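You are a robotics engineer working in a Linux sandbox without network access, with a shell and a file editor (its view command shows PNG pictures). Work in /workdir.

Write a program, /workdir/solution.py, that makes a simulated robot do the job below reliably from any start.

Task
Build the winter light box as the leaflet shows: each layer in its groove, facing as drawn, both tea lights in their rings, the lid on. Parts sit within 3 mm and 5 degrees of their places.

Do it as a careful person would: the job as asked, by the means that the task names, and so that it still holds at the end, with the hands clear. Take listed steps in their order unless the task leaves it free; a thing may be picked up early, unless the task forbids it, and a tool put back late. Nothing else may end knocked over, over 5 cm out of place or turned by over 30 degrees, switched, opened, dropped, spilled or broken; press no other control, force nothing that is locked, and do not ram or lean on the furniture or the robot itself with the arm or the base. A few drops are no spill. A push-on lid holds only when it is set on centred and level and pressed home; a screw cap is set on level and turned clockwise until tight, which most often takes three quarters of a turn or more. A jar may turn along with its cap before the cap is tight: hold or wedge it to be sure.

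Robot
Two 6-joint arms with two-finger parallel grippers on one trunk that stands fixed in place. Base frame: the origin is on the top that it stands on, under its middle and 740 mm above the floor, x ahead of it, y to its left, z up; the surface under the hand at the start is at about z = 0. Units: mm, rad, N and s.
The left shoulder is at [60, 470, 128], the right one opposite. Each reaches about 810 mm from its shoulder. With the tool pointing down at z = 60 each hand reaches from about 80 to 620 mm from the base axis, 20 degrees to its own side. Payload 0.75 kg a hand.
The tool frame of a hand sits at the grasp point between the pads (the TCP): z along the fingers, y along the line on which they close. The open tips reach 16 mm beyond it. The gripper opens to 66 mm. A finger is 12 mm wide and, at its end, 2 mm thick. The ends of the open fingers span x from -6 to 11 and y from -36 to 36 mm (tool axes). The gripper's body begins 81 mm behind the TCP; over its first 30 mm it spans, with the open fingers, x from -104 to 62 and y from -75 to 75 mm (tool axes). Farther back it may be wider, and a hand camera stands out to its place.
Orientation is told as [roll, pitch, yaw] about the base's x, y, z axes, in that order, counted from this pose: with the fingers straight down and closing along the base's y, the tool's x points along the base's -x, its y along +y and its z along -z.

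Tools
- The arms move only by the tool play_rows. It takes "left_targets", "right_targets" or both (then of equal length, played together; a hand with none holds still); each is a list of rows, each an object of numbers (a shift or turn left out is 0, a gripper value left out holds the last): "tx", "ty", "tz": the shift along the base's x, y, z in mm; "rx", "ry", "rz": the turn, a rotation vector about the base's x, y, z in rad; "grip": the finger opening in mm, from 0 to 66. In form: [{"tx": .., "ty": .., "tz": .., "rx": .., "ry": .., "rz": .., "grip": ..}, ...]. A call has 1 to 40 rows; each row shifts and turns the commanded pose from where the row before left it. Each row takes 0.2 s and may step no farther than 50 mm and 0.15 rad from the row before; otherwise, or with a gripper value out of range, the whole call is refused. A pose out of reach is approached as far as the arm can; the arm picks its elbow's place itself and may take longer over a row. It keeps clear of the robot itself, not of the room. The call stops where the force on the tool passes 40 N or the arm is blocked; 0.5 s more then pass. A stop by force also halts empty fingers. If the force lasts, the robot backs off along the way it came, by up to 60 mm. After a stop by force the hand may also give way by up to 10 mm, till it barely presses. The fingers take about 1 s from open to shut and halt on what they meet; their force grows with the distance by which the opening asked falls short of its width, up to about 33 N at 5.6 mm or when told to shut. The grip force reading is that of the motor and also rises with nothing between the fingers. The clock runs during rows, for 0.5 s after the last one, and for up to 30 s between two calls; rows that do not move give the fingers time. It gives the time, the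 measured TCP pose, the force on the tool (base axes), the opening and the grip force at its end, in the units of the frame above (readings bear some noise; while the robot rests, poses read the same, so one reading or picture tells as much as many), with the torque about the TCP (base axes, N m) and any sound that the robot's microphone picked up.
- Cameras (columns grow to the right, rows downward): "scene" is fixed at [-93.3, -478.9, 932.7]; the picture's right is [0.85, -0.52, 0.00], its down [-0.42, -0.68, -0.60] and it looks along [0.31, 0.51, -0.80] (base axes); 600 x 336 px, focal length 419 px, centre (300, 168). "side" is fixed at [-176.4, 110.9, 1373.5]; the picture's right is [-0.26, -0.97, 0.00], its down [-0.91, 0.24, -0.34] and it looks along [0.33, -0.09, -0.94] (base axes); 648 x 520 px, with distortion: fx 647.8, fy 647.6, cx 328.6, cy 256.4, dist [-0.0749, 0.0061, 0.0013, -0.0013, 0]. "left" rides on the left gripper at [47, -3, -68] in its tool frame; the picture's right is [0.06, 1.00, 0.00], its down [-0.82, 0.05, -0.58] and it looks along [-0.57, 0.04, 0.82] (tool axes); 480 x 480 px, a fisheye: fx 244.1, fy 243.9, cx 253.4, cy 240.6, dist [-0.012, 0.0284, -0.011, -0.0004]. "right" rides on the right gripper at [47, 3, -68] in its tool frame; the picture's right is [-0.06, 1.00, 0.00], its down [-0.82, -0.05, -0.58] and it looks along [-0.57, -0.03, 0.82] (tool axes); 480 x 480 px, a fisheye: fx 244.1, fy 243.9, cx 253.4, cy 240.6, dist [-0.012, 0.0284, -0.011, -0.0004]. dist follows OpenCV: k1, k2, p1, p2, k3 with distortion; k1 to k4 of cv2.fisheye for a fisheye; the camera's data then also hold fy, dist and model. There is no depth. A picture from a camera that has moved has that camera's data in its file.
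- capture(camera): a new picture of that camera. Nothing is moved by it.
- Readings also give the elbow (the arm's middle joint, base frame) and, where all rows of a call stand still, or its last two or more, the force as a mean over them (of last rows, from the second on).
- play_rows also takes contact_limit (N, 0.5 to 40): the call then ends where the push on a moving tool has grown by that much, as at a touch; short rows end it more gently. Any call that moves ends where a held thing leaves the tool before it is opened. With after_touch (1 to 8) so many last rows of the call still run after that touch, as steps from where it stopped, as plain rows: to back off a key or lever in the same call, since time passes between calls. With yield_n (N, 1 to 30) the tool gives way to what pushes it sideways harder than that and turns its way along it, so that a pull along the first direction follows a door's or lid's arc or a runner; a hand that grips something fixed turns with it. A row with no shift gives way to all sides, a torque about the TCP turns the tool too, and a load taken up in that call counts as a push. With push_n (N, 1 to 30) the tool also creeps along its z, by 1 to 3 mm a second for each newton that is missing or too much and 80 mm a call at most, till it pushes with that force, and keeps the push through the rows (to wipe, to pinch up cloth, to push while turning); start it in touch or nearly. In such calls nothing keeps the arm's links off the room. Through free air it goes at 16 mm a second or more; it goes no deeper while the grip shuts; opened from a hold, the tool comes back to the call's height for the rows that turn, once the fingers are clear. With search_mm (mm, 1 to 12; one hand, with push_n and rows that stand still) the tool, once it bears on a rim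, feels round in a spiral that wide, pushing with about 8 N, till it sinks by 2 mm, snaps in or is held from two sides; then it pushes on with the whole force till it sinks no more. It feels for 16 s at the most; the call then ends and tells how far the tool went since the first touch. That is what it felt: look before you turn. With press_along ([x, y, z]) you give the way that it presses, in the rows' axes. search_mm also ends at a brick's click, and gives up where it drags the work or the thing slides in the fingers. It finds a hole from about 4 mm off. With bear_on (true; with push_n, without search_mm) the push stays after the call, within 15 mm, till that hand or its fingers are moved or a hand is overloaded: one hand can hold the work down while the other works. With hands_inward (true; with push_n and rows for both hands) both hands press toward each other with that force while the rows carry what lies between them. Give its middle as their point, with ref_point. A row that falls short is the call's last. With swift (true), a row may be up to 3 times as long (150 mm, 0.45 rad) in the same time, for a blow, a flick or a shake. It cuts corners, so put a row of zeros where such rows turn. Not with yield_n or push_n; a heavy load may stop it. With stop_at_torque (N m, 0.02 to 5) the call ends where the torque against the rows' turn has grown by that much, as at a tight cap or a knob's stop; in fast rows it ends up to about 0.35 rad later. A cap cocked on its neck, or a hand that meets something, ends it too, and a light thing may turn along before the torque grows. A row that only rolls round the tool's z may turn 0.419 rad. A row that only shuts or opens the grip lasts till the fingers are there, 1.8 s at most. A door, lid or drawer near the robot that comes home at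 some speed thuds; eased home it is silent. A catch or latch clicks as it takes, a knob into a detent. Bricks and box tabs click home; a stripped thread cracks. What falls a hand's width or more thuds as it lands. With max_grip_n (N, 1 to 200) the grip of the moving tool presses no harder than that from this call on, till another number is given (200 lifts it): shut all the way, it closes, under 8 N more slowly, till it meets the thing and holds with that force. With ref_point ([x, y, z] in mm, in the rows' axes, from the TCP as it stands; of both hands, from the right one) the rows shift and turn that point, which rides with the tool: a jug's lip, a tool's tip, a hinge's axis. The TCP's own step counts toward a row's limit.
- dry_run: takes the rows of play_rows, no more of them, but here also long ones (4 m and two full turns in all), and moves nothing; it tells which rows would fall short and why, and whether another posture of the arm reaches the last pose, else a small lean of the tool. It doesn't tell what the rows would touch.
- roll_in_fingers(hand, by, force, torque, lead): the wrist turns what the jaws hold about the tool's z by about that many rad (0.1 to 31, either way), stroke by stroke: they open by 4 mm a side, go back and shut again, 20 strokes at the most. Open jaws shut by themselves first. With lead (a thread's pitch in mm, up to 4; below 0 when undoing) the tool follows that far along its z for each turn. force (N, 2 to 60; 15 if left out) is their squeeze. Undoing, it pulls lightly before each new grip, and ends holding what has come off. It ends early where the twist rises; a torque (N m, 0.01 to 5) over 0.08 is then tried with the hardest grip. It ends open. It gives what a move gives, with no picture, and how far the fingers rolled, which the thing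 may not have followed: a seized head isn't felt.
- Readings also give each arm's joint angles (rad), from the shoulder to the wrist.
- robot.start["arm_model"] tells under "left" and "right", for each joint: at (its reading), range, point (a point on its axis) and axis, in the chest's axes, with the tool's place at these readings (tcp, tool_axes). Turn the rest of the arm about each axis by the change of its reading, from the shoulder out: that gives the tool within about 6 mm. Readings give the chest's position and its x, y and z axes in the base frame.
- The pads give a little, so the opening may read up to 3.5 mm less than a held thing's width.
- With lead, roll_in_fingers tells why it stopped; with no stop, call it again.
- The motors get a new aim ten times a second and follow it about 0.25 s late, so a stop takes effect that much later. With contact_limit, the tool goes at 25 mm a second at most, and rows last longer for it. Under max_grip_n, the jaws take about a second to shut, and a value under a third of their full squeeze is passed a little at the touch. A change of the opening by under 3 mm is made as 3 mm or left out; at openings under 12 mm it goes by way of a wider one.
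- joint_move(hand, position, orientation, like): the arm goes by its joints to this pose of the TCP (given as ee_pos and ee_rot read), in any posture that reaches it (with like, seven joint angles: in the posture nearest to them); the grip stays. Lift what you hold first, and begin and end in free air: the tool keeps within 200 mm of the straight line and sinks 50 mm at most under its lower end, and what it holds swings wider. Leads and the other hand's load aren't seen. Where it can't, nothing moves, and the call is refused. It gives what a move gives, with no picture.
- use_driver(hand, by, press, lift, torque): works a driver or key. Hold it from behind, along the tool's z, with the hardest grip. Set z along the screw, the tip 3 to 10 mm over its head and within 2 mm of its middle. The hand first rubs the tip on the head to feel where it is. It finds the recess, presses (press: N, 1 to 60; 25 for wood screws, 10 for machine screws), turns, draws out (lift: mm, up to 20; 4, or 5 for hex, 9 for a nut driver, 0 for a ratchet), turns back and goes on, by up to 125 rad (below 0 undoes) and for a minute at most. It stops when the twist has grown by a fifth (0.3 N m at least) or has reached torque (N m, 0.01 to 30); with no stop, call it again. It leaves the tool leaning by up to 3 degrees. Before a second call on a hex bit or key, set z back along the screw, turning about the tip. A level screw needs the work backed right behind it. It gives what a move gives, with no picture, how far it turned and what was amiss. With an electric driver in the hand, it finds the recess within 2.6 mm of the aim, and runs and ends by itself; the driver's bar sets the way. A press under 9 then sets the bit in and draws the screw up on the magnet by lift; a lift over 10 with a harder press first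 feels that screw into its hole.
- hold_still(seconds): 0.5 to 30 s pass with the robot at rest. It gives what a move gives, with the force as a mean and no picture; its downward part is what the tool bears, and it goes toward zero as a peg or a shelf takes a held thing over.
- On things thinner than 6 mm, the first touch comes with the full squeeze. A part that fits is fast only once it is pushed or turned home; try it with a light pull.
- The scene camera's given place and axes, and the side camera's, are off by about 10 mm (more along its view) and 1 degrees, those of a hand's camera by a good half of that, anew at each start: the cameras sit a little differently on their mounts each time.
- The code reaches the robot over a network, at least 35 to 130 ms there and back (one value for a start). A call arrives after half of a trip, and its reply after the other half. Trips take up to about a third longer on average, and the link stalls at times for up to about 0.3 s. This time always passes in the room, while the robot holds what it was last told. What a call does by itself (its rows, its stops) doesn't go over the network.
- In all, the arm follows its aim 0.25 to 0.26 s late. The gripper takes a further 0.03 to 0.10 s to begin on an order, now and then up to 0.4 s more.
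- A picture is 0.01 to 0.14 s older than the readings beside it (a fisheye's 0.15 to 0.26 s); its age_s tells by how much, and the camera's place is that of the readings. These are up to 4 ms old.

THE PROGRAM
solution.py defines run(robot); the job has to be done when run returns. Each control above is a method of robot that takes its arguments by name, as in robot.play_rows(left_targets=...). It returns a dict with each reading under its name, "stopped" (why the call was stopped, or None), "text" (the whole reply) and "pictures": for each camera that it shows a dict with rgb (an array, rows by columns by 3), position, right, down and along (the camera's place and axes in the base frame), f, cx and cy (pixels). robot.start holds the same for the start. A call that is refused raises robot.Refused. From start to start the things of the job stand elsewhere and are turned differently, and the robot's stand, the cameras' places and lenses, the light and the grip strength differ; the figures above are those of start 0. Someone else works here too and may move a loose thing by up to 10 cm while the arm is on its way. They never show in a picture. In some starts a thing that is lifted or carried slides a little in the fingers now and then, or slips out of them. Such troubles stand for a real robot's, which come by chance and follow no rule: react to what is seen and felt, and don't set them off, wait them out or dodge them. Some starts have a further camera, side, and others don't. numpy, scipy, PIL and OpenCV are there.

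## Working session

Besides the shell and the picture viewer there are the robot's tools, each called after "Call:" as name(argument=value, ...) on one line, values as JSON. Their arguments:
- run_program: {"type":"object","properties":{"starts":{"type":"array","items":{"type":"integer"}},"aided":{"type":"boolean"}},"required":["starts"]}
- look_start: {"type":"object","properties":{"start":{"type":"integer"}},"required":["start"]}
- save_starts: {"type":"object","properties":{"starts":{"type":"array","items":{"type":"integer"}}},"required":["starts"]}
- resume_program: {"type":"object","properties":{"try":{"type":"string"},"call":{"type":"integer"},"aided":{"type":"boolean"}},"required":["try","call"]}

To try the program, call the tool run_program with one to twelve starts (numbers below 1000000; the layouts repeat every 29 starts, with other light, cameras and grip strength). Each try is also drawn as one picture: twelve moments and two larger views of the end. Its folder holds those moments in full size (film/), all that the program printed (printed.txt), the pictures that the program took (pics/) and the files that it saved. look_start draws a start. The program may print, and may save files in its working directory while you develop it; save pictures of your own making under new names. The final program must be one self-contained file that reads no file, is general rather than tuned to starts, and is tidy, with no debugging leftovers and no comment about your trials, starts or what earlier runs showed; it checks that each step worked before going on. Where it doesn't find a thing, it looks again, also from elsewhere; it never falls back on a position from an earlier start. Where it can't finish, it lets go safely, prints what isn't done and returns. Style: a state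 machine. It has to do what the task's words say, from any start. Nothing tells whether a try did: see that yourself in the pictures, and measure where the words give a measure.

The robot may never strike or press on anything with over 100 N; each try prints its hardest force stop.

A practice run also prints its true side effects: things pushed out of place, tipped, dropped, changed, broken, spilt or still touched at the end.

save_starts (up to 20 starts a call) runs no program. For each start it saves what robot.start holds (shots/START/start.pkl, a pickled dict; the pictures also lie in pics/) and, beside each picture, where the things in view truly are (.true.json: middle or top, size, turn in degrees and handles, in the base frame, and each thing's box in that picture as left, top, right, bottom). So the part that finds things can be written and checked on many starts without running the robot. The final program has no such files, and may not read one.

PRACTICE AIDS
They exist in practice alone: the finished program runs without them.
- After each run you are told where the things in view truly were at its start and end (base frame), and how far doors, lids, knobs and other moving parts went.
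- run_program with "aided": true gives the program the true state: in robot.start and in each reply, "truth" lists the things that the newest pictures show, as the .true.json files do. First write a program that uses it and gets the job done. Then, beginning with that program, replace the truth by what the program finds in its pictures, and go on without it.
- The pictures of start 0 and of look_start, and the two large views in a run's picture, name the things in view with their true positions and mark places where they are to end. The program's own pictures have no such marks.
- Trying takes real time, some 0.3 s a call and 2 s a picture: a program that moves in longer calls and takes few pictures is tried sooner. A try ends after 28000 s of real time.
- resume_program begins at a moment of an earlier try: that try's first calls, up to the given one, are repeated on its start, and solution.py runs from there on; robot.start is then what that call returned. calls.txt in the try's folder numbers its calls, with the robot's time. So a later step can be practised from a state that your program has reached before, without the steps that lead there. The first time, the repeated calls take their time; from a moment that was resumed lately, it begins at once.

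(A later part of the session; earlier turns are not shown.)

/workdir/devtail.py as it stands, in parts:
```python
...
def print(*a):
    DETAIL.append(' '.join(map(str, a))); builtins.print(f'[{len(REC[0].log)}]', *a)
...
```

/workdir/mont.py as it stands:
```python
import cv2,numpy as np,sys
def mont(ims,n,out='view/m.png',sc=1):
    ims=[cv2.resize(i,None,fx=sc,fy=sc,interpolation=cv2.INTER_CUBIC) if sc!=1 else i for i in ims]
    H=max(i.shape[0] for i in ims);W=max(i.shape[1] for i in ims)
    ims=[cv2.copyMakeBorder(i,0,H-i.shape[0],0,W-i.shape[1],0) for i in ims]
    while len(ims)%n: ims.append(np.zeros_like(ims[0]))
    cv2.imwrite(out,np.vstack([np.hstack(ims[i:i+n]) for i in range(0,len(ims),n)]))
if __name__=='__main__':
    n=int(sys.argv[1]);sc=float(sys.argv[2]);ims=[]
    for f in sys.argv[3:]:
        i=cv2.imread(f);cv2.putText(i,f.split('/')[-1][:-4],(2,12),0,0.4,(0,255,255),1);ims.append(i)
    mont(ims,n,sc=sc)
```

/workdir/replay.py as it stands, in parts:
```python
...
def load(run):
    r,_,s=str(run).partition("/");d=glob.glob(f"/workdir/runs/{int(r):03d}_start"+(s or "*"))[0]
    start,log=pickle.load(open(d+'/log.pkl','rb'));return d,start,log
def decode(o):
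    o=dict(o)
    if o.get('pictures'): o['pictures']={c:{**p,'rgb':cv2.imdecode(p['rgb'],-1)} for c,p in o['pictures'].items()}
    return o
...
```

Call:
run_program(starts=[1107,1113,1127,1115,1110,1118,1103,1128,1120,1119])

```text
start 1107: the program ran to its end; ended at 846 s after 547 calls; force stops 0; side effects: none; picture: runs/022_start1107/film.png
truly, at the start (base frame, mm): red oval layer middle [378.0, -270.0, 52.0], turned -90.0 degrees; white snowman layer middle [278.0, 130.0, 52.0], turned -90.0 degrees; brown cottage layer middle [428.0, 130.0, 52.0], turned -90.0 degrees; green fir layer middle [328.0, -270.0, 52.0], turned -90.0 degrees; teal hill layer middle [328.0, 130.0, 52.0], turned -90.0 degrees; purple mountain layer middle [428.0, -270.0, 52.0], turned -90.0 degrees; blue sky layer middle [378.0, 130.0, 52.0], turned -90.0 degrees; battery tea light middle [172.0, 80.0, 25.0], turned -146.0 degrees; battery tea light middle [173.0, 249.0, 25.0], turned -14.0 degrees; red case lid middle [188.0, -279.0, 24.0], turned 161.0 degrees; grooved case middle [275.0, -70.0, 57.0], turned -90.0 degrees; beige project board middle [318.0, -70.0, 11.0], turned -90.0 degrees; light box leaflet middle [580.0, -101.0, 133.0], turned -90.0 degrees
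truly, at the end (base frame, mm): red oval layer middle [198.0, -70.0, 60.0], turned -89.0 degrees; white snowman layer middle [210.0, -70.0, 60.0], turned -89.0 degrees; brown cottage layer middle [224.0, -69.0, 60.0], turned -89.0 degrees; green fir layer middle [236.0, -70.0, 60.0], turned -89.0 degrees; teal hill layer middle [249.0, -69.0, 60.0], turned -89.0 degrees; purple mountain layer middle [262.0, -69.0, 60.0], turned -89.0 degrees; blue sky layer middle [275.0, -68.0, 60.0], turned -89.0 degrees; battery tea light middle [323.0, -103.0, 33.0], turned -146.0 degrees; battery tea light middle [322.0, -34.0, 33.0], turned 153.0 degrees; red case lid middle [236.0, -70.0, 115.0], turned 91.0 degrees; grooved case middle [268.0, -69.0, 57.0], turned -89.0 degrees; beige project board middle [318.0, -70.0, 11.0], turned -90.0 degrees
[111] Setback in INSERT: the right tea light has snagged
[547] The light box is built.
[547] cpu 123 t 846

start 1113: the program ran to its end; ended at 872 s after 581 calls; force stops 0; side effects: none; picture: runs/022_start1113/film.png
truly, at the start (base frame, mm): red oval layer middle [378.0, -320.0, 52.0], turned -90.0 degrees; white snowman layer middle [278.0, 80.0, 52.0], turned -90.0 degrees; brown cottage layer middle [428.0, 80.0, 52.0], turned -90.0 degrees; green fir layer middle [328.0, -320.0, 52.0], turned -90.0 degrees; teal hill layer middle [328.0, 80.0, 52.0], turned -90.0 degrees; purple mountain layer middle [428.0, -320.0, 52.0], turned -90.0 degrees; blue sky layer middle [378.0, 80.0, 52.0], turned -90.0 degrees; battery tea light middle [322.0, 192.0, 25.0], turned 44.0 degrees; battery tea light middle [232.0, 183.0, 25.0], turned -43.0 degrees; red case lid middle [192.0, -297.0, 24.0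], turned 95.0 degrees; grooved case middle [275.0, -120.0, 57.0], turned -90.0 degrees; beige project board middle [318.0, -120.0, 11.0], turned -90.0 degrees; light box leaflet middle [582.0, -110.0, 133.0], turned -90.0 degrees
truly, at the end (base frame, mm): red oval layer middle [198.0, -123.0, 60.0], turned -87.0 degrees; white snowman layer middle [211.0, -122.0, 60.0], turned -87.0 degrees; brown cottage layer middle [224.0, -121.0, 60.0], turned -88.0 degrees; green fir layer middle [237.0, -121.0, 60.0], turned -87.0 degrees; teal hill layer middle [251.0, -119.0, 60.0], turned -87.0 degrees; purple mountain layer middle [263.0, -119.0, 60.0], turned -87.0 degrees; blue sky layer middle [276.0, -118.0, 60.0], turned -87.0 degrees; battery tea light middle [321.0, -82.0, 33.0], turned 15.0 degrees; battery tea light middle [325.0, -151.0, 33.0], turned 19.0 degrees; red case lid middle [237.0, -121.0, 115.0], turned 93.0 degrees; grooved case middle [269.0, -119.0, 57.0], turned -87.0 degrees; beige project board middle [318.0, -120.0, 11.0], turned -90.0 degrees; light box leaflet middle [582.0, -110.0, 133.0], turned -90.0 degrees
[270] Setback in INSERT: the teal layer has snagged
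[544] Setback in INSERT: the lid has snagged
[581] The light box is built.
[581] cpu 128 t 872

start 1127: the program ran to its end; ended at 782 s after 518 calls; force stops 0; side effects: none; picture: runs/022_start1127/film.png
truly, at the start (base frame, mm): red oval layer middle [328.0, -220.0, 52.0], turned -90.0 degrees; white snowman layer middle [228.0, 180.0, 52.0], turned -90.0 degrees; brown cottage layer middle [378.0, 180.0, 52.0], turned -90.0 degrees; green fir layer middle [278.0, -220.0, 52.0], turned -90.0 degrees; teal hill layer middle [278.0, 180.0, 52.0], turned -90.0 degrees; purple mountain layer middle [378.0, -220.0, 52.0], turned -90.0 degrees; blue sky layer middle [328.0, 180.0, 52.0], turned -90.0 degrees; battery tea light middle [142.0, 318.0, 23.0], turned 67.0 degrees; battery tea light middle [130.0, 137.0, 25.0], turned -134.0 degrees; red case lid middle [132.0, -306.0, 22.0], turned -46.0 degrees; light box leaflet middle [536.0, -20.0, 133.0], turned -90.0 degrees; grooved case middle [225.0, -20.0, 57.0], turned -90.0 degrees; beige project board middle [268.0, -20.0, 11.0], turned -90.0 degrees
truly, at the end (base frame, mm): red oval layer middle [153.0, -20.0, 60.0], turned -90.0 degrees; white snowman layer middle [167.0, -20.0, 60.0], turned -90.0 degrees; brown cottage layer middle [180.0, -21.0, 60.0], turned -90.0 degrees; green fir layer middle [192.0, -21.0, 60.0], turned -90.0 degrees; teal hill layer middle [206.0, -21.0, 60.0], turned -90.0 degrees; purple mountain layer middle [219.0, -21.0, 60.0], turned -90.0 degrees; blue sky layer middle [232.0, -21.0, 60.0], turned -90.0 degrees; battery tea light middle [279.0, 14.0, 33.0], turned 172.0 degrees; battery tea light middle [279.0, -54.0, 33.0],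 turned -165.0 degrees; red case lid middle [193.0, -21.0, 115.0], turned 90.0 degrees; grooved case middle [225.0, -20.0, 57.0], turned -90.0 degrees; beige project board middle [268.0, -20.0, 11.0], turned -90.0 degrees; light box leaflet middle [536.0, -20.0, 133.0], turned -90.0 degrees
[312] Setback in INSERT: the brown layer has snagged
[483] Setback in INSERT: the lid has snagged
[518] The light box is built.
[518] cpu 118 t 782

start 1115: the program ran to its end; ended at 789 s after 488 calls; force stops 0; side effects: none; picture: runs/022_start1115/film.png
truly, at the start (base frame, mm): red oval layer middle [378.0, -270.0, 52.0], turned -90.0 degrees; white snowman layer middle [278.0, 130.0, 52.0], turned -90.0 degrees; brown cottage layer middle [428.0, 130.0, 52.0], turned -90.0 degrees; green fir layer middle [328.0, -270.0, 52.0], turned -90.0 degrees; teal hill layer middle [328.0, 130.0, 52.0], turned -90.0 degrees; purple mountain layer middle [428.0, -270.0, 52.0], turned -90.0 degrees; blue sky layer middle [378.0, 130.0, 52.0], turned -90.0 degrees; battery tea light middle [190.0, 188.0, 25.0], turned -79.0 degrees; battery tea light middle [228.0, -191.0, 25.0], turned -108.0 degrees; red case lid middle [215.0, -342.0, 24.0], turned -140.0 degrees; grooved case middle [275.0, -70.0, 57.0], turned -90.0 degrees; beige project board middle [318.0, -70.0, 11.0], turned -90.0 degrees; light box leaflet middle [586.0, -70.0, 133.0], turned -90.0 degrees
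truly, at the end (base frame, mm): red oval layer middle [202.0, -63.0, 60.0], turned -90.0 degrees; white snowman layer middle [216.0, -64.0, 60.0], turned -90.0 degrees; brown cottage layer middle [229.0, -63.0, 60.0], turned -90.0 degrees; green fir layer middle [241.0, -63.0, 60.0], turned -90.0 degrees; teal hill layer middle [254.0, -63.0, 60.0], turned -90.0 degrees; purple mountain layer middle [267.0, -64.0, 60.0], turned -90.0 degrees; blue sky layer middle [280.0, -63.0, 60.0], turned -90.0 degrees; battery tea light middle [327.0, -30.0, 33.0], turned -30.0 degrees; battery tea light middle [328.0, -97.0, 33.0], turned -123.0 degrees; red case lid middle [242.0, -63.0, 115.0], turned -90.0 degrees; grooved case middle [274.0, -64.0, 57.0], turned -90.0 degrees; beige project board middle [318.0, -70.0, 11.0], turned -90.0 degrees
[19] Setback in APPROACH: the left tea light is not where it was
[454] Setback in INSERT: the lid has snagged
[488] The light box is built.
[488] cpu 108 t 789

start 1110: the program ran to its end; ended at 819 s after 522 calls; force stops 0; side effects: none; picture: runs/022_start1110/film.png
truly, at the start (base frame, mm): red oval layer middle [378.0, -270.0, 52.0], turned -90.0 degrees; white snowman layer middle [278.0, 130.0, 52.0], turned -90.0 degrees; brown cottage layer middle [428.0, 130.0, 52.0], turned -90.0 degrees; green fir layer middle [328.0, -270.0, 52.0], turned -90.0 degrees; teal hill layer middle [328.0, 130.0, 52.0], turned -90.0 degrees; purple mountain layer middle [428.0, -270.0, 52.0], turned -90.0 degrees; blue sky layer middle [378.0, 130.0, 52.0], turned -90.0 degrees; battery tea light middle [215.0, 61.0, 25.0], turned -26.0 degrees; battery tea light middle [340.0, 244.0, 25.0], turned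 121.0 degrees; red case lid middle [229.0, -328.0, 24.0], turned -106.0 degrees; grooved case middle [275.0, -70.0, 57.0], turned -90.0 degrees; beige project board middle [318.0, -70.0, 11.0], turned -90.0 degrees; light box leaflet middle [586.0, -70.0, 133.0], turned -90.0 degrees
truly, at the end (base frame, mm): red oval layer middle [205.0, -66.0, 60.0], turned -89.0 degrees; white snowman layer middle [218.0, -65.0, 60.0], turned -89.0 degrees; brown cottage layer middle [231.0, -66.0, 60.0], turned -89.0 degrees; green fir layer middle [244.0, -65.0, 60.0], turned -89.0 degrees; teal hill layer middle [257.0, -64.0, 60.0], turned -89.0 degrees; purple mountain layer middle [270.0, -65.0, 60.0], turned -89.0 degrees; blue sky layer middle [283.0, -64.0, 60.0], turned -89.0 degrees; battery tea light middle [330.0, -98.0, 33.0], turned -114.0 degrees; battery tea light middle [329.0, -30.0, 33.0], turned 81.0 degrees; red case lid middle [245.0, -65.0, 115.0], turned -89.0 degrees; grooved case middle [276.0, -65.0, 57.0], turned -89.0 degrees; beige project board middle [318.0, -70.0, 11.0], turned -90.0 degrees
[150] Setback in INSERT: the blue layer has snagged
[522] The light box is built.
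[522] cpu 117 t 819

start 1118: the program ran to its end; ended at 808 s after 564 calls; force stops 0; side effects: none; picture: runs/022_start1118/film.png
truly, at the start (base frame, mm): red oval layer middle [328.0, -170.0, 52.0], turned -90.0 degrees; white snowman layer middle [228.0, 230.0, 52.0], turned -90.0 degrees; brown cottage layer middle [378.0, 230.0, 52.0], turned -90.0 degrees; green fir layer middle [278.0, -170.0, 52.0], turned -90.0 degrees; teal hill layer middle [278.0, 230.0, 52.0], turned -90.0 degrees; purple mountain layer middle [378.0, -170.0, 52.0], turned -90.0 degrees; blue sky layer middle [328.0, 230.0, 52.0], turned -90.0 degrees; battery tea light middle [187.0, 232.0, 25.0], turned 125.0 degrees; battery tea light middle [204.0, 337.0, 25.0], turned 120.0 degrees; red case lid middle [182.0, -237.0, 24.0], turned -117.0 degrees
truly, at the end (base frame, mm): red oval layer middle [134.0, 32.0, 60.0], turned -87.0 degrees; white snowman layer middle [148.0, 33.0, 60.0], turned -87.0 degrees; brown cottage layer middle [160.0, 32.0, 60.0], turned -86.0 degrees; green fir layer middle [173.0, 33.0, 60.0], turned -86.0 degrees; teal hill layer middle [186.0, 35.0, 60.0], turned -87.0 degrees; purple mountain layer middle [199.0, 34.0, 60.0], turned -86.0 degrees; blue sky layer middle [212.0, 37.0, 60.0], turned -87.0 degrees; battery tea light middle [261.0, 4.0, 33.0], turned 22.0 degrees; battery tea light middle [257.0, 72.0, 33.0], turned 93.0 degrees; red case lid middle [174.0, 34.0, 115.0], turned -86.0 degrees; grooved case middle [205.0, 36.0, 57.0], turned -86.0 degrees; beige project board middle [268.0, 30.0, 11.0], turned -90.0 degrees; light box leaflet middle [536.0, 30.0, 133.0], turned -90.0 degrees
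[310] Setback in INSERT: the brown layer has snagged
[347] Setback in ALIGN: the brown layer does not line up
[366] Setback in INSERT: the brown layer has snagged
[429] Setback in INSERT: the white layer has snagged
[564] The light box is built.
[564] cpu 124 t 808

start 1103: the program ran to its end; ended at 702 s after 459 calls; force stops 0; side effects: none; picture: runs/022_start1103/film.png
truly, at the start (base frame, mm): red oval layer middle [328.0, -170.0, 52.0], turned -90.0 degrees; white snowman layer middle [228.0, 230.0, 52.0], turned -90.0 degrees; brown cottage layer middle [378.0, 230.0, 52.0], turned -90.0 degrees; green fir layer middle [278.0, -170.0, 52.0], turned -90.0 degrees; teal hill layer middle [278.0, 230.0, 52.0], turned -90.0 degrees; purple mountain layer middle [378.0, -170.0, 52.0], turned -90.0 degrees; blue sky layer middle [328.0, 230.0, 52.0], turned -90.0 degrees; battery tea light middle [105.0, 315.0, 22.0], turned 81.0 degrees; battery tea light middle [139.0, 160.0, 25.0], turned 89.0 degrees; red case lid middle [142.0, -163.0, 24.0], turned -80.0 degrees; grooved case middle [225.0, 30.0, 57.0], turned -90.0 degrees; beige project board middle [268.0, 30.0, 11.0], turned -90.0 degrees; light box leaflet middle [536.0, 30.0, 133.0], turned -90.0 degrees
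truly, at the end (base frame, mm): red oval layer middle [147.0, 26.0, 60.0], turned -89.0 degrees; white snowman layer middle [160.0, 27.0, 60.0], turned -89.0 degrees; brown cottage layer middle [173.0, 27.0, 60.0], turned -89.0 degrees; green fir layer middle [186.0, 27.0, 60.0], turned -89.0 degrees; teal hill layer middle [199.0, 27.0, 60.0], turned -89.0 degrees; purple mountain layer middle [212.0, 27.0, 60.0], turned -89.0 degrees; blue sky layer middle [225.0, 28.0, 60.0], turned -89.0 degrees; battery tea light middle [272.0, 63.0, 33.0], turned 145.0 degrees; battery tea light middle [273.0, -5.0, 33.0], turned 165.0 degrees; red case lid middle [186.0, 27.0, 115.0], turned -89.0 degrees; grooved case middle [218.0, 27.0, 57.0], turned -89.0 degrees; beige project board middle [268.0, 30.0, 11.0], turned -90.0 degrees; light box leaflet middle [536.0, 30.0, 133.0], turned -90.0 degrees
[19] Setback in APPROACH: the left tea light is not where it was
[459] The light box is built.
[459] cpu 103 t 702

start 1128: the program ran to its end; ended at 840 s after 531 calls; force stops 0; side effects: none; picture: runs/022_start1128/film.png
truly, at the start (base frame, mm): red oval layer middle [378.0, -270.0, 52.0], turned -90.0 degrees; white snowman layer middle [278.0, 130.0, 52.0], turned -90.0 degrees; brown cottage layer middle [428.0, 130.0, 52.0], turned -90.0 degrees; green fir layer middle [328.0, -270.0, 52.0], turned -90.0 degrees; teal hill layer middle [328.0, 130.0, 52.0], turned -90.0 degrees; purple mountain layer middle [428.0, -270.0, 52.0], turned -90.0 degrees; blue sky layer middle [378.0, 130.0, 52.0], turned -90.0 degrees; battery tea light middle [179.0, 93.0, 25.0], turned -117.0 degrees; battery tea light middle [292.0, 240.0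, 25.0], turned 73.0 degrees; red case lid middle [200.0, -285.0, 24.0], turned -102.0 degrees; grooved case middle [275.0, -70.0, 57.0], turned -90.0 degrees; beige project board middle [318.0, -70.0, 11.0], turned -90.0 degrees; light box leaflet middle [586.0, -70.0, 133.0], turned -90.0 degrees
truly, at the end (base frame, mm): red oval layer middle [204.0, -70.0, 60.0], turned -89.0 degrees; white snowman layer middle [217.0, -68.0, 60.0], turned -89.0 degrees; brown cottage layer middle [229.0, -68.0, 60.0], turned -89.0 degrees; green fir layer middle [242.0, -69.0, 60.0], turned -89.0 degrees; teal hill layer middle [255.0, -67.0, 60.0], turned -89.0 degrees; purple mountain layer middle [269.0, -67.0, 60.0], turned -89.0 degrees; blue sky layer middle [282.0, -67.0, 60.0], turned -89.0 degrees; battery tea light middle [330.0, -100.0, 33.0], turned -10.0 degrees; battery tea light middle [328.0, -32.0, 33.0], turned 13.0 degrees; red case lid middle [243.0, -68.0, 115.0], turned -88.0 degrees; grooved case middle [275.0, -68.0, 57.0], turned -89.0 degrees; beige project board middle [318.0, -70.0, 11.0], turned -90.0 degrees
[116] Setback in INSERT: the right tea light has snagged
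[531] The light box is built.
[531] cpu 118 t 839

start 1120: the program ran to its end; ended at 805 s after 511 calls; force stops 0; side effects: none; picture: runs/022_start1120/film.png
truly, at the start (base frame, mm): red oval layer middle [378.0, -270.0, 52.0], turned -90.0 degrees; white snowman layer middle [278.0, 130.0, 52.0], turned -90.0 degrees; brown cottage layer middle [428.0, 130.0, 52.0], turned -90.0 degrees; green fir layer middle [328.0, -270.0, 52.0], turned -90.0 degrees; teal hill layer middle [328.0, 130.0, 52.0], turned -90.0 degrees; purple mountain layer middle [428.0, -270.0, 52.0], turned -90.0 degrees; blue sky layer middle [378.0, 130.0, 52.0], turned -90.0 degrees; battery tea light middle [344.0, 234.0, 25.0], turned -71.0 degrees; battery tea light middle [214.0, 132.0, 25.0], turned 66.0 degrees; red case lid middle [213.0, -336.0, 24.0], turned 40.0 degrees; grooved case middle [275.0, -70.0, 57.0], turned -90.0 degrees; beige project board middle [318.0, -70.0, 11.0], turned -90.0 degrees; light box leaflet middle [586.0, -70.0, 133.0], turned -90.0 degrees
truly, at the end (base frame, mm): red oval layer middle [206.0, -67.0, 60.0], turned -93.0 degrees; white snowman layer middle [219.0, -69.0, 60.0], turned -93.0 degrees; brown cottage layer middle [232.0, -70.0, 60.0], turned -93.0 degrees; green fir layer middle [244.0, -71.0, 60.0], turned -93.0 degrees; teal hill layer middle [258.0, -70.0, 60.0], turned -93.0 degrees; purple mountain layer middle [271.0, -72.0, 60.0], turned -93.0 degrees; blue sky layer middle [283.0, -72.0, 60.0], turned -93.0 degrees; battery tea light middle [332.0, -40.0, 33.0], turned -103.0 degrees; battery tea light middle [328.0, -108.0, 33.0], turned -177.0 degrees; red case lid middle [245.0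, -70.0, 115.0], turned 87.0 degrees; grooved case middle [277.0, -72.0, 57.0], turned -93.0 degrees; beige project board middle [318.0, -70.0, 11.0], turned -90.0 degrees
[511] The light box is built.
[511] cpu 116 t 804

start 1119: the program ran to its end; ended at 769 s after 495 calls; force stops 0; side effects: none; picture: runs/022_start1119/film.png
truly, at the start (base frame, mm): red oval layer middle [328.0, -220.0, 52.0], turned -90.0 degrees; white snowman layer middle [228.0, 180.0, 52.0], turned -90.0 degrees; brown cottage layer middle [378.0, 180.0, 52.0], turned -90.0 degrees; green fir layer middle [278.0, -220.0, 52.0], turned -90.0 degrees; teal hill layer middle [278.0, 180.0, 52.0], turned -90.0 degrees; purple mountain layer middle [378.0, -220.0, 52.0], turned -90.0 degrees; blue sky layer middle [328.0, 180.0, 52.0], turned -90.0 degrees; battery tea light middle [274.0, 294.0, 25.0], turned 179.0 degrees; battery tea light middle [110.0, 168.0, 23.0], turned 101.0 degrees; red case lid middle [144.0, -216.0, 24.0], turned -66.0 degrees; grooved case middle [225.0, -20.0, 57.0], turned -90.0 degrees; beige project board middle [268.0, -20.0, 11.0], turned -90.0 degrees; light box leaflet middle [536.0, -20.0, 133.0], turned -90.0 degrees
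truly, at the end (base frame, mm): red oval layer middle [155.0, -24.0, 60.0], turned -89.0 degrees; white snowman layer middle [169.0, -23.0, 60.0], turned -89.0 degrees; brown cottage layer middle [181.0, -23.0, 60.0], turned -89.0 degrees; green fir layer middle [194.0, -23.0, 60.0], turned -89.0 degrees; teal hill layer middle [208.0, -23.0, 60.0], turned -89.0 degrees; purple mountain layer middle [220.0, -23.0, 60.0], turned -89.0 degrees; blue sky layer middle [233.0, -23.0, 60.0], turned -89.0 degrees; battery tea light middle [279.0, 11.0, 33.0], turned -165.0 degrees; battery tea light middle [280.0, -57.0, 33.0], turned 104.0 degrees; red case lid middle [193.0, -24.0, 115.0], turned -89.0 degrees; grooved case middle [226.0, -23.0, 57.0], turned -89.0 degrees; beige project board middle [268.0, -20.0, 11.0], turned -90.0 degrees
[41] Setback in INSERT: the left tea light has snagged
[60] Setback in APPROACH: the right tea light is not where it was
[495] The light box is built.
[495] cpu 110 t 769
```

```bash
cd /workdir && ls runs/022_start1118 && cat > measure.py <<'E'
"""measure.py < pasted 'truly, at the end' lines : errors of the parts relative to the case"""
import re,sys,numpy as np
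SEAT={'blue':(7,0,60),'purple':(-6,0,60),'teal':(-19,0,60),'green':(-32,0,60),'brown':(-45,0,60),'white':(-58,0,60),'red oval':(-71,0,60),'lid':(-32,0,115)}
for line in sys.stdin:
    tag,_,rest=line.partition(':')
    T=[(n.strip(),np.array(eval(p)),float(a)) for n,p,a in re.findall(r'([a-z ]+) middle (\[[^\]]*\]), turned ([-0-9.]+)',rest)]
    if not T: continue
    _,c,ca=[t for t in T if 'grooved' in t[0]][0];a=np.radians(ca+90);R=np.array([[np.cos(a),np.sin(a),0],[-np.sin(a),np.cos(a),0],[0,0,1]])
    E=[]
    for n,p,y in T:
        q=R@(p-[c[0],c[1],0])
        if 'tea light' in n: E.append((np.linalg.norm(q-(54,34*np.sign(q[1]),33)),0))
        for k,s in SEAT.items():
            if k in n: E.append((np.linalg.norm(q-s),abs((y-ca+90)%180-90) if k=='lid' else abs((y-ca+180)%360-180)))
    E=np.array(E);print(tag,len(E),'parts, worst %.1f mm %.0f deg'%tuple(E.max(0)))
E
n=$(grep -n "== approach brown" runs/022_start1118/detail.txt | head -1 | cut -d: -f1); sed -n "$n,$((n+105))p" runs/022_start1118/detail.txt | cut -c1-200
```

```text
calls.txt
detail.txt
film
film.png
log.pkl
pics
printed.txt
solution.py
== approach brown layer call 281 t=427.6 open [65.6, 7.7]
   look#287 | l 0.6,0.1 k0.96/252 c0.24/7 p0.00/0 | c -4.6 -5.5 0.9
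   look#289 | l 0.6,0.1 k0.95/263 c0.24/6 p0.00/0 | c -4.5 -5.6 0.9
   plan left cost 10.1 seat [-45.   0.  60.] tool z [ 0.   -0.34 -0.94] x [-0.01  0.94 -0.34]
== grasp brown layer call 293 t=452.3 open [32.6, 7.7]
   look#296 | l 0.7,0.2 k0.91/172 c0.84/147 p0.91/85 | c -4.4 -5.9 1.1 dp -0.3 -0.3 1.1 -0.2 0.4 -0.5
== carry brown layer call 296 t=457.5 open [1.9, 7.7]
   look#299 | l 0.6,0.0 k0.98/143 c0.86/340 p0.93/88 | c -4.2 -4.8 1.0 dp -0.3 1.1 1.0 0.7 0.4 -0.5
   look#304 | l 0.7,0.1 k0.96/127 c0.88/340 p0.81/103 | r 1.6,0.2 k0.97/128 c0.93/241 p0.86/144 | c -4.5 -4.8 1.0 dp 0.7 -0.6 -0.8 -1.0 -0.9 -0.4
== align brown layer call 304 t=475.4 open [1.9, 65.9]
   look#307 | l 0.9,0.1 k0.99/122 c0.87/340 p0.72/105 | r 0.6,0.1 k0.98/124 c0.93/230 p0.87/149 | c -4.4 -4.7 0.9 dp 0.6 0.2 -0.2 -0.0 -0.7 -0.4
      stage z 100.8 miss [-0.8 -0.7 -0. ] [-0.7 -0.7  0.4] [-0.8 -0.5  0.2] OK
== insert brown layer call 307 t=477.9 open [1.9, 65.9]
   look#310 | l 0.8,0.1 k0.98/116 c0.86/332 p0.83/92 | r 0.6,0.1 k0.96/126 c0.94/219 p0.94/139 | c -4.4 -4.6 0.9 dp -0.5 2.1 -0.7 3.4 0.8 -0.5
      stage z 91.8 miss [-2.4 -1.1  5.4] [-2.5 -1.   0.4] [-0.8 -3.7  2.8] 
Setback in INSERT: the brown layer has snagged
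== recover brown layer call 310 t=480.4 open [1.9, 65.9]
== align brown layer call 311 t=482.5 open [1.9, 65.9]
   look#314 | l 0.6,0.1 k0.99/120 c0.89/326 p0.77/115 | r 0.3,0.1 k0.98/127 c0.95/226 p0.82/146 | c -4.3 -4.7 0.9 dp 0.8 -0.8 0.7 -0.1 -1.1 -0.5
      stage z 100.8 miss [ 6.2 -0.1  2.5] [ 6.7 -0.1  2.6] [ 4.  -0.1  2.5] 
   look#317 | l 1.0,0.1 k0.97/117 c0.89/322 p0.85/91 | r 0.5,0.1 k0.97/128 c0.95/229 p0.91/144 | c -4.4 -4.6 0.9 dp -0.3 0.7 -0.7 0.2 0.5 -0.5
      stage z 100.8 miss [-4.   1.6 -2. ] [-3.6  1.6 -2.4] [-1.6  1.4 -2.2] 
   look#320 | l 1.0,0.1 k0.96/124 c0.89/328 p0.66/111 | r 0.5,0.1 k0.96/127 c0.95/225 p0.81/148 | c -4.3 -4.8 0.9 dp 0.8 -0.5 0.6 -0.5 -0.9 -0.4
      stage z 100.8 miss [ 2.7 -1.  -0.2] [ 3.2 -1.   1. ] [ 1.2 -0.3  0.4] 
   look#323 | l 0.8,0.1 k0.97/116 c0.89/325 p0.86/92 | r 0.4,0.1 k0.96/128 c0.94/232 p0.92/146 | c -4.3 -4.8 1.0 dp -0.3 0.4 -0.4 0.5 0.5 -0.5
      stage z 100.8 miss [-3.2  1.  -1.3] [-3.1  1.  -2.5] [-1.6  0.3 -1.9] 
   look#326 | l 0.2,0.1 k0.97/123 c0.89/323 p0.58/108 | r 0.1,0.1 k0.97/127 c0.95/223 p0.78/151 | c -4.5 -4.8 0.9 dp 0.8 -0.4 0.5 -0.5 -0.9 -0.4
      stage z 100.8 miss [ 2.8 -1.   0.2] [ 3.  -1.   1.3] [ 1.6 -0.4  0.8] 
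   look#329 | l 0.5,0.0 k0.96/116 c0.89/332 p0.88/90 | r 0.5,0.1 k0.96/127 c0.94/229 p0.92/144 | c -4.4 -4.8 0.9 dp -0.3 0.5 -0.5 0.4 0.4 -0.5
      stage z 100.8 miss [-2.9  0.7  0. ] [-2.8  0.7 -0.2] [-1.4  0.6 -0.1] 
   look#332 | l 1.0,0.2 k0.98/119 c0.91/329 p0.64/107 | r 1.1,0.1 k0.96/127 c0.96/224 p0.81/150 | c -4.5 -4.8 1.0 dp 0.8 -0.4 0.4 -0.3 -0.9 -0.4
      stage z 100.8 miss [2.6 1.  0.1] [ 2.5  1.  -0.1] [ 1.1  0.9 -0. ] 
   look#335 | l 0.7,0.1 k0.97/119 c0.90/327 p0.83/89 | r 0.5,0.0 k0.96/127 c0.92/229 p0.91/141 | c -4.4 -4.8 0.9 dp -0.3 0.4 -0.2 0.3 0.5 -0.5
      stage z 100.8 miss [-2.2 -0.6 -0.3] [-2.6 -0.6 -0.6] [-0.9 -0.8 -0.5] 
   look#338 | l 0.4,0.1 k0.96/124 c0.89/331 p0.65/108 | r 1.1,0.1 k0.97/126 c0.93/222 p0.77/149 | c -4.4 -4.8 0.9 dp 0.8 -0.4 0.2 -0.4 -0.9 -0.4
      stage z 100.8 miss [ 3.9 -0.9  0.9] [ 3.7 -0.9  1.8] [ 2.3 -0.4  1.4] 
   look#341 | l 0.3,0.1 k0.94/119 c0.86/324 p0.87/91 | r 0.4,0.1 k0.95/126 c0.93/230 p0.90/147 | c -4.3 -4.8 0.9 dp -0.2 0.4 -0.3 0.5 0.4 -0.5
      stage z 100.8 miss [-3.5  1.4 -0.6] [-3.4  1.4 -1.4] [-1.9  1.  -1. ] 
   look#344 | l 0.5,0.1 k0.96/124 c0.89/330 p0.68/110 | r 0.4,0.1 k0.97/126 c0.94/222 p0.74/141 | c -4.4 -4.8 0.9 dp 0.8 -0.5 0.4 -0.5 -1.0 -0.4
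      stage z 100.8 miss [ 2.6 -0.8 -0.6] [ 2.8 -0.8 -0.1] [ 1.1 -0.6 -0.4] 
   look#347 | l 0.9,0.1 k0.97/120 c0.89/330 p0.89/92 | r 0.4,0.1 k0.96/127 c0.93/230 p0.94/140 | c -4.4 -4.9 0.9 dp -0.3 0.4 -0.3 0.4 0.4 -0.5
      stage z 100.8 miss [-2.7  0.4 -0.1] [-2.7  0.4 -0.8] [-1.2 -0.  -0.4] 
Setback in ALIGN: the brown layer does not line up
== recover brown layer call 347 t=510.9 open [1.9, 65.9]
== align brown layer call 348 t=513.1 open [1.9, 65.9]
   look#351 | l 0.6,0.1 k0.97/122 c0.88/321 p0.82/93 | r 0.8,0.1 k0.95/125 c0.94/227 p0.93/147 | c -4.4 -4.8 1.0 dp -0.3 0.1 -0.3 0.1 0.5 -0.6
      stage z 100.8 miss [-0.2 -0.5  1.7] [-0.2 -0.5  2.1] [ 0.2 -0.3  1.9] OK
== insert brown layer call 351 t=514.9 open [1.9, 65.9]
   look#354 | l 0.1,0.1 k0.96/116 c0.91/319 p0.65/107 | r 0.4,0.1 k0.94/125 c0.94/217 p0.86/146 | c -4.3 -4.9 1.0 dp 0.8 -0.5 0.7 -0.3 -0.9 -0.4
      stage z 91.8 miss [ 2.7 -1.7  0.8] [ 2.8 -1.7  2. ] [ 0.9 -1.1  1.4] 
   look#357 | l 0.5,0.1 k0.97/109 c0.90/326 p0.83/90 | r 0.4,0.0 k0.94/125 c0.93/215 p0.91/139 | c -4.5 -4.8 1.0 dp -0.2 0.4 -0.6 0.4 0.2 -0.7
      stage z 91.8 miss [-0.3  1.7 -1.9] [-0.9  1.7 -3.4] [ 0.2  0.9 -2.6] 
   look#360 | l 0.4,0.1 k0.97/115 c0.88/326 p0.65/108 | r 0.3,0.1 k0.94/125 c0.90/216 p0.86/143 | c -4.7 -4.6 1.0 dp 0.8 -0.3 0.4 -0.5 -1.0 -0.5
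      stage z 91.8 miss [ 1.6 -1.1 -0.2] [ 1.7 -1.1  0.8] [ 0.8 -0.7  0.3] 
   look#363 | l 0.6,0.1 k0.99/114 c0.89/326 p0.66/107 | r 0.1,0.0 k0.92/125 c0.93/217 p0.87/145 | c -5.2 -4.2 1.3 dp 0.8 -0.3 0.2 0.2 -1.0 -0.5
      stage z 91.8 miss [1.4 0.1 1. ] [0.9 0.1 0.8] [ 0.7 -0.   0.9] OK
   look#366 | l 0.9,0.4 k0.97/105 c0.87/321 p0.75/106 | r 0.6,0.0 k0.94/124 c0.90/211 p0.89/135 | c -6.5 -5.2 2.2 dp 0.5 0.0 -0.4 0.1 -0.5 -0.1
      stage z 81.2 miss [ 1.5 -1.2  2.6] [ 0.6 -1.2  5.7] [1.7 0.4 4.1] 
Setback in INSERT: the brown layer has snagged
== recover brown layer call 366 t=527.0 open [1.9, 65.9]
== carry brown layer call 367 t=529.1 open [1.9, 65.9]
   look#370 | l 1.1,0.1 k0.97/136 c0.85/338 p0.94/93 | c -6.5 -4.8 2.2 dp -0.3 1.0 -0.3 0.7 0.5 -0.5
   look#374 | l 0.9,0.2 k0.97/127 c0.89/313 p0.74/108 | r 1.5,0.2 k0.98/125 c0.95/242 p0.91/137 | c -6.7 -4.9 2.2 dp 0.6 -1.0 -0.7 -0.8 -0.8 -0.3
== align brown layer call 374 t=535.6 open [1.9, 65.9]
   look#377 | l 0.3,0.1 k0.97/122 c0.84/322 p0.65/110 | r 0.7,0.1 k0.97/125 c0.92/235 p0.84/141 | c -6.8 -4.8 2.2 dp 0.5 0.1 -0.5 -0.2 -0.6 -0.3
      stage z 100.8 miss [-1.3 -0.9 -0.3] [-1.  -0.9  0.4] [-1.  -0.6  0.1] 
   look#380 | l 0.8,0.1 k0.94/118 c0.86/335 p0.69/109 | r 0.3,0.1 k0.95/126 c0.95/227 p0.83/146 | c -6.8 -4.9 2.2 dp 0.6 0.2 0.3 -0.1 -0.7 -0.3
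      stage z 100.8 miss [ 0.3  1.  -1.3] [ 0.6  1.  -1.6] [ 0.5  0.9 -1.5] OK
== insert brown layer call 380 t=540.1 open [1.9, 65.9]
   look#383 | l 0.9,0.1 k0.95/116 c0.87/332 p0.72/108 | r 0.6,0.1 k0.94/127 c0.95/219 p0.86/142 | c -6.8 -5.0 2.2 dp 0.6 -0.1 0.0 0.1 -0.8 -0.4
      stage z 91.8 miss [ 1.4 -1.   0.9] [ 1.4 -1.   1.2] [ 1.1 -0.9  1.1] OK
   look#386 | l 0.9,0.1 k0.97/101 c0.89/300 p0.64/112 | r 1.2,0.1 k0.96/128 c0.93/215 p0.88/106 | c -6.8 -5.2 2.2 dp 0.7 -0.2 -0.5 0.5 -0.9 -0.4
      stage z 81.2 miss [ 1.8 -0.6 -0. ] [ 1.8 -0.6 -0.2] [ 1.5 -0.7 -0.1] OK
   look#389 | l 0.9,0.1 k0.96/79 c0.90/250 p0.00/0 | r 0.4,0.1 k0.96/128 c0.93/217 p0.00/0 | c -6.9 -4.9 2.0
      stage z 63.0 miss [ 1.4  1.3 -1.4] [ 1.5  1.3 -2.6] [ 1.4  0.7 -2. ] OK
   look#392 | l 0.5,0.2 k0.92/61 c0.96/193 p0.00/0 | r 0.7,0.1 k0.98/127 c0.94/215 p0.00/0 | c -8.7 -5.0 2.6
      stage z 31.0 miss [1.1 0.3 0.4] [0.7 0.3 0.1] [1.1 0.1 0.2] OK
   look#395 | l 0.5,0.0 k0.98/47 c0.79/159 p0.00/0 | r 0.8,0.2 k0.96/127 c0.86/245 p0.00/0 | c -9.7 -5.1 2.8
      stage z 4.5 miss [ 0.9 -0.4  0.3] [ 0.2 -0.4  0.8] [ 0.6 -0.1  0.5] OK
== release brown layer call 395 t=555.9 open [1.9, 65.9]
== check brown layer call 398 t=561.7 open [7.7, 65.9]
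   look#400 | l 0.8,0.1 k0.98/58 c0.93/210 p0.90/83 | r 0.4,0.1 k0.96/127 c0.94/248 p1.00/40 | c -9.6 -5.0 2.8 dp -0.1 -0.1 -2.5 0.2 -0.2 -0.2
   SITS brown layer True [-0.1 -0.2 -2.5  0.2 -0.1 -0.2]
== approach white layer call 400 t=561.7 open [7.7, 65.9]
   look#406 | l 1.2,0.0 k0.96/244 c0.74/167 p0.00/0 | c -10.1 -5.3 2.7
   look#408 | l 1.0,0.2 k0.97/235 c0.77/154 p0.00/0 | c -10.1 -5.4 2.6
   plan left cost 9.9 seat [-58.   0.  60.] tool z [ 0.01 -0.34 -0.94] x [-0.03  0.94 -0.34]
== grasp white layer call 410 t=584.5 open [31.7, 65.9]
   look#413 | l 1.1,0.1 k0.98/210 c0.79/63 p0.70/105 | c -9.5 -4.9 2.5 dp 0.4 1.4 0.2 0.2 -0.6 -0.3
== carry white layer call 413 t=589.5 open [1.9, 65.9]
   look#416 | l 0.6,0.1 k0.97/126 c0.85/306 p0.81/103 | c -9.3 -4.5 2.8 dp 0.7 1.9 0.6 0.0 -0.8 -0.4
   look#420 | l 0.4,0.1 k0.98/117 c0.88/312 p0.64/107 | r 0.7,0.1 k0.99/125 c0.89/235 p0.84/136 | c -9.3 -4.6 2.8 dp 0.5 -2.7 -0.9 -0.6 -0.8 -0.4
== align white layer call 420 t=604.5 open [1.9, 65.9]
   look#423 | l 0.2,0.1 k0.98/109 c0.87/308 p0.58/104 | r 0.3,0.1 k0.98/125 c0.93/229 p0.86/146 | c -9.3 -4.7 2.8 dp 0.6 -0.1 0.0 -0.1 -0.8 -0.4
      stage z 100.8 miss [ 1.2 -0.3 -0.3] [ 1.5 -0.3  0.2] [ 1.2 -0.1 -0.1] 
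   look#426 | l 0.6,0.1 k0.96/111 c0.87/308 p0.61/106 | r 0.4,0.0 k0.99/126 c0.93/227 p0.88/146 | c -9.4 -4.6 2.8 dp 0.5 0.1 0.2 0.0 -0.8 -0.4
      stage z 100.8 miss [ 0.1 -0.3 -0.6] [ 0.2 -0.3 -0.1] [ 0.1 -0.  -0.3] OK
== insert white layer call 426 t=608.6 open [1.9, 65.9]
   look#429 | l 0.5,0.1 k0.99/108 c0.86/300 p0.63/109 | r 0.5,0.1 k0.97/125 c0.92/226 p0.74/137 | c -9.6 -4.5 2.7 dp 0.6 1.0 -0.1 1.6 -0.8 -0.4
      stage z 91.8 miss [-0.4 -1.4  4.9] [-0.9 -1.4  2.9] [-0.6 -2.5  3.9] 
Setback in INSERT: the white layer has snagged
== recover white layer call 429 t=611.2 open [1.9, 65.9]
== align white layer call 430 t=613.3 open [1.9, 65.9]
   look#433 | l 0.7,0.0 k0.99/109 c0.88/300 p0.61/109 | r 0.2,0.1 k0.98/125 c0.92/230 p0.82/141 | c -9.7 -4.3 2.6 dp 0.6 -0.0 0.3 0.5 -0.8 -0.4
      stage z 100.8 miss [-1.6  0.3  2.2] [-1.1  0.3  1.2] [-1.1 -0.3  1.7] 
   look#436 | l 0.7,0.1 k0.99/112 c0.88/304 p0.56/107 | r 0.3,0.1 k0.98/125 c0.92/231 p0.85/142 | c -9.9 -4.2 2.6 dp 0.6 1.6 -0.0 -0.1 -0.8 -0.4
```

View /workdir/runs/022_start1118/film.png

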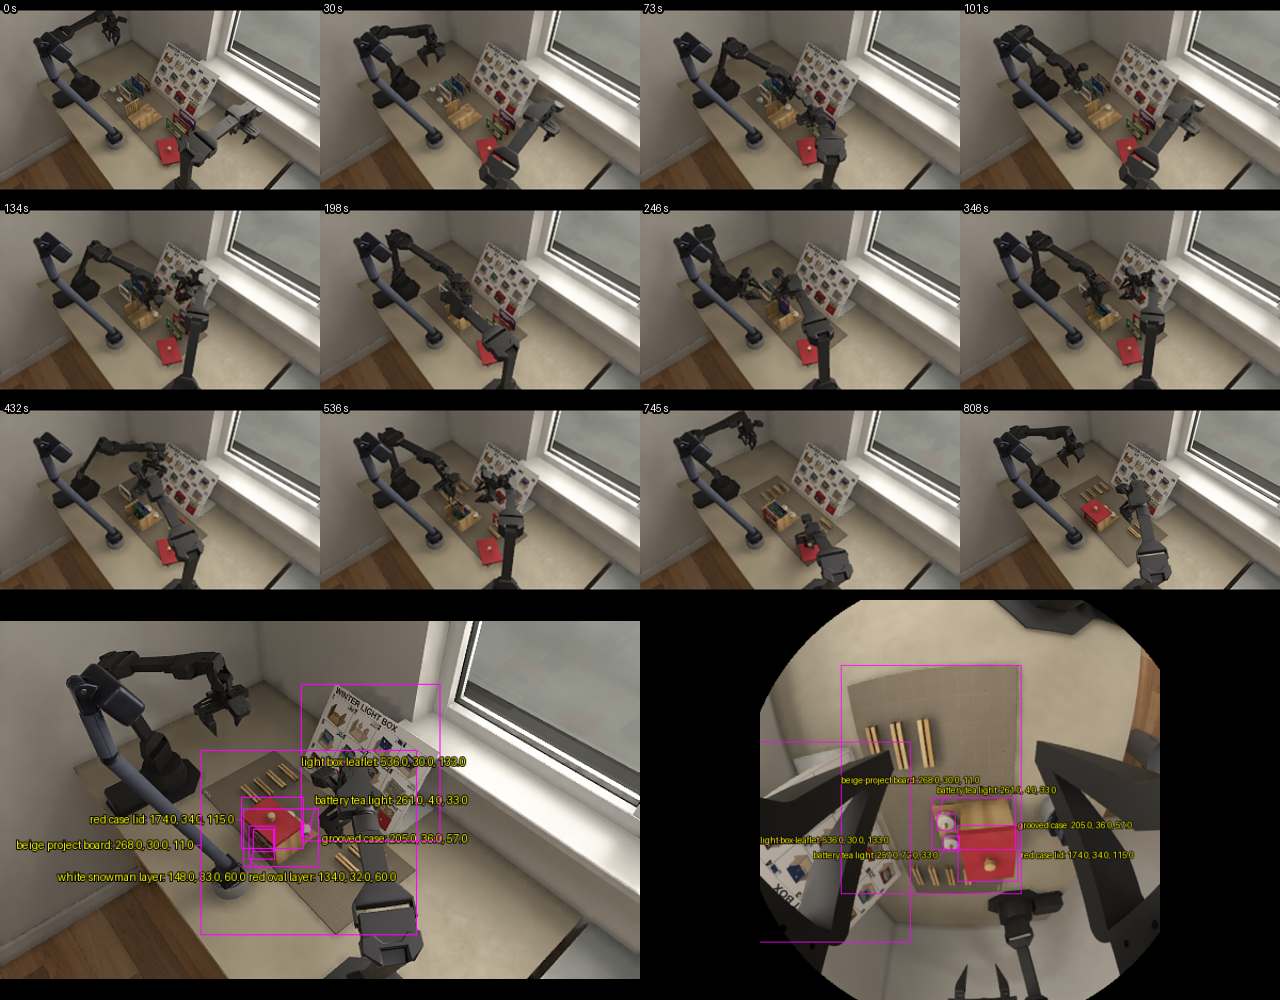

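```bash
cd /workdir && cat > t35.py <<'E'
from replay import *
d,start,log=load('22/1118');ims=[]
for N in (299,322,325,328,331):
    n,k,o=log[N-1];assert n=='capture',(N,n)
    p=decode(o)['pictures'][k['camera']];im=np.ascontiguousarray(p['rgb'][:,:,::-1])[20:330,215:295]
    im=cv2.resize(np.clip(im*1.8,0,255).astype(np.uint8),None,fx=4,fy=4,interpolation=cv2.INTER_CUBIC)
    for x in (120,160,200): 
        for y in range(0,1240,60): cv2.line(im,(x,y),(x,y+6),(0,255,255),1)
    cv2.putText(im,f'{N} {k["camera"]} {p.get("age_s")}',(5,20),0,0.6,(0,255,255),1);ims.append(im)
mont(ims,5)
E
python t35.py
```

```text
(no output)
```

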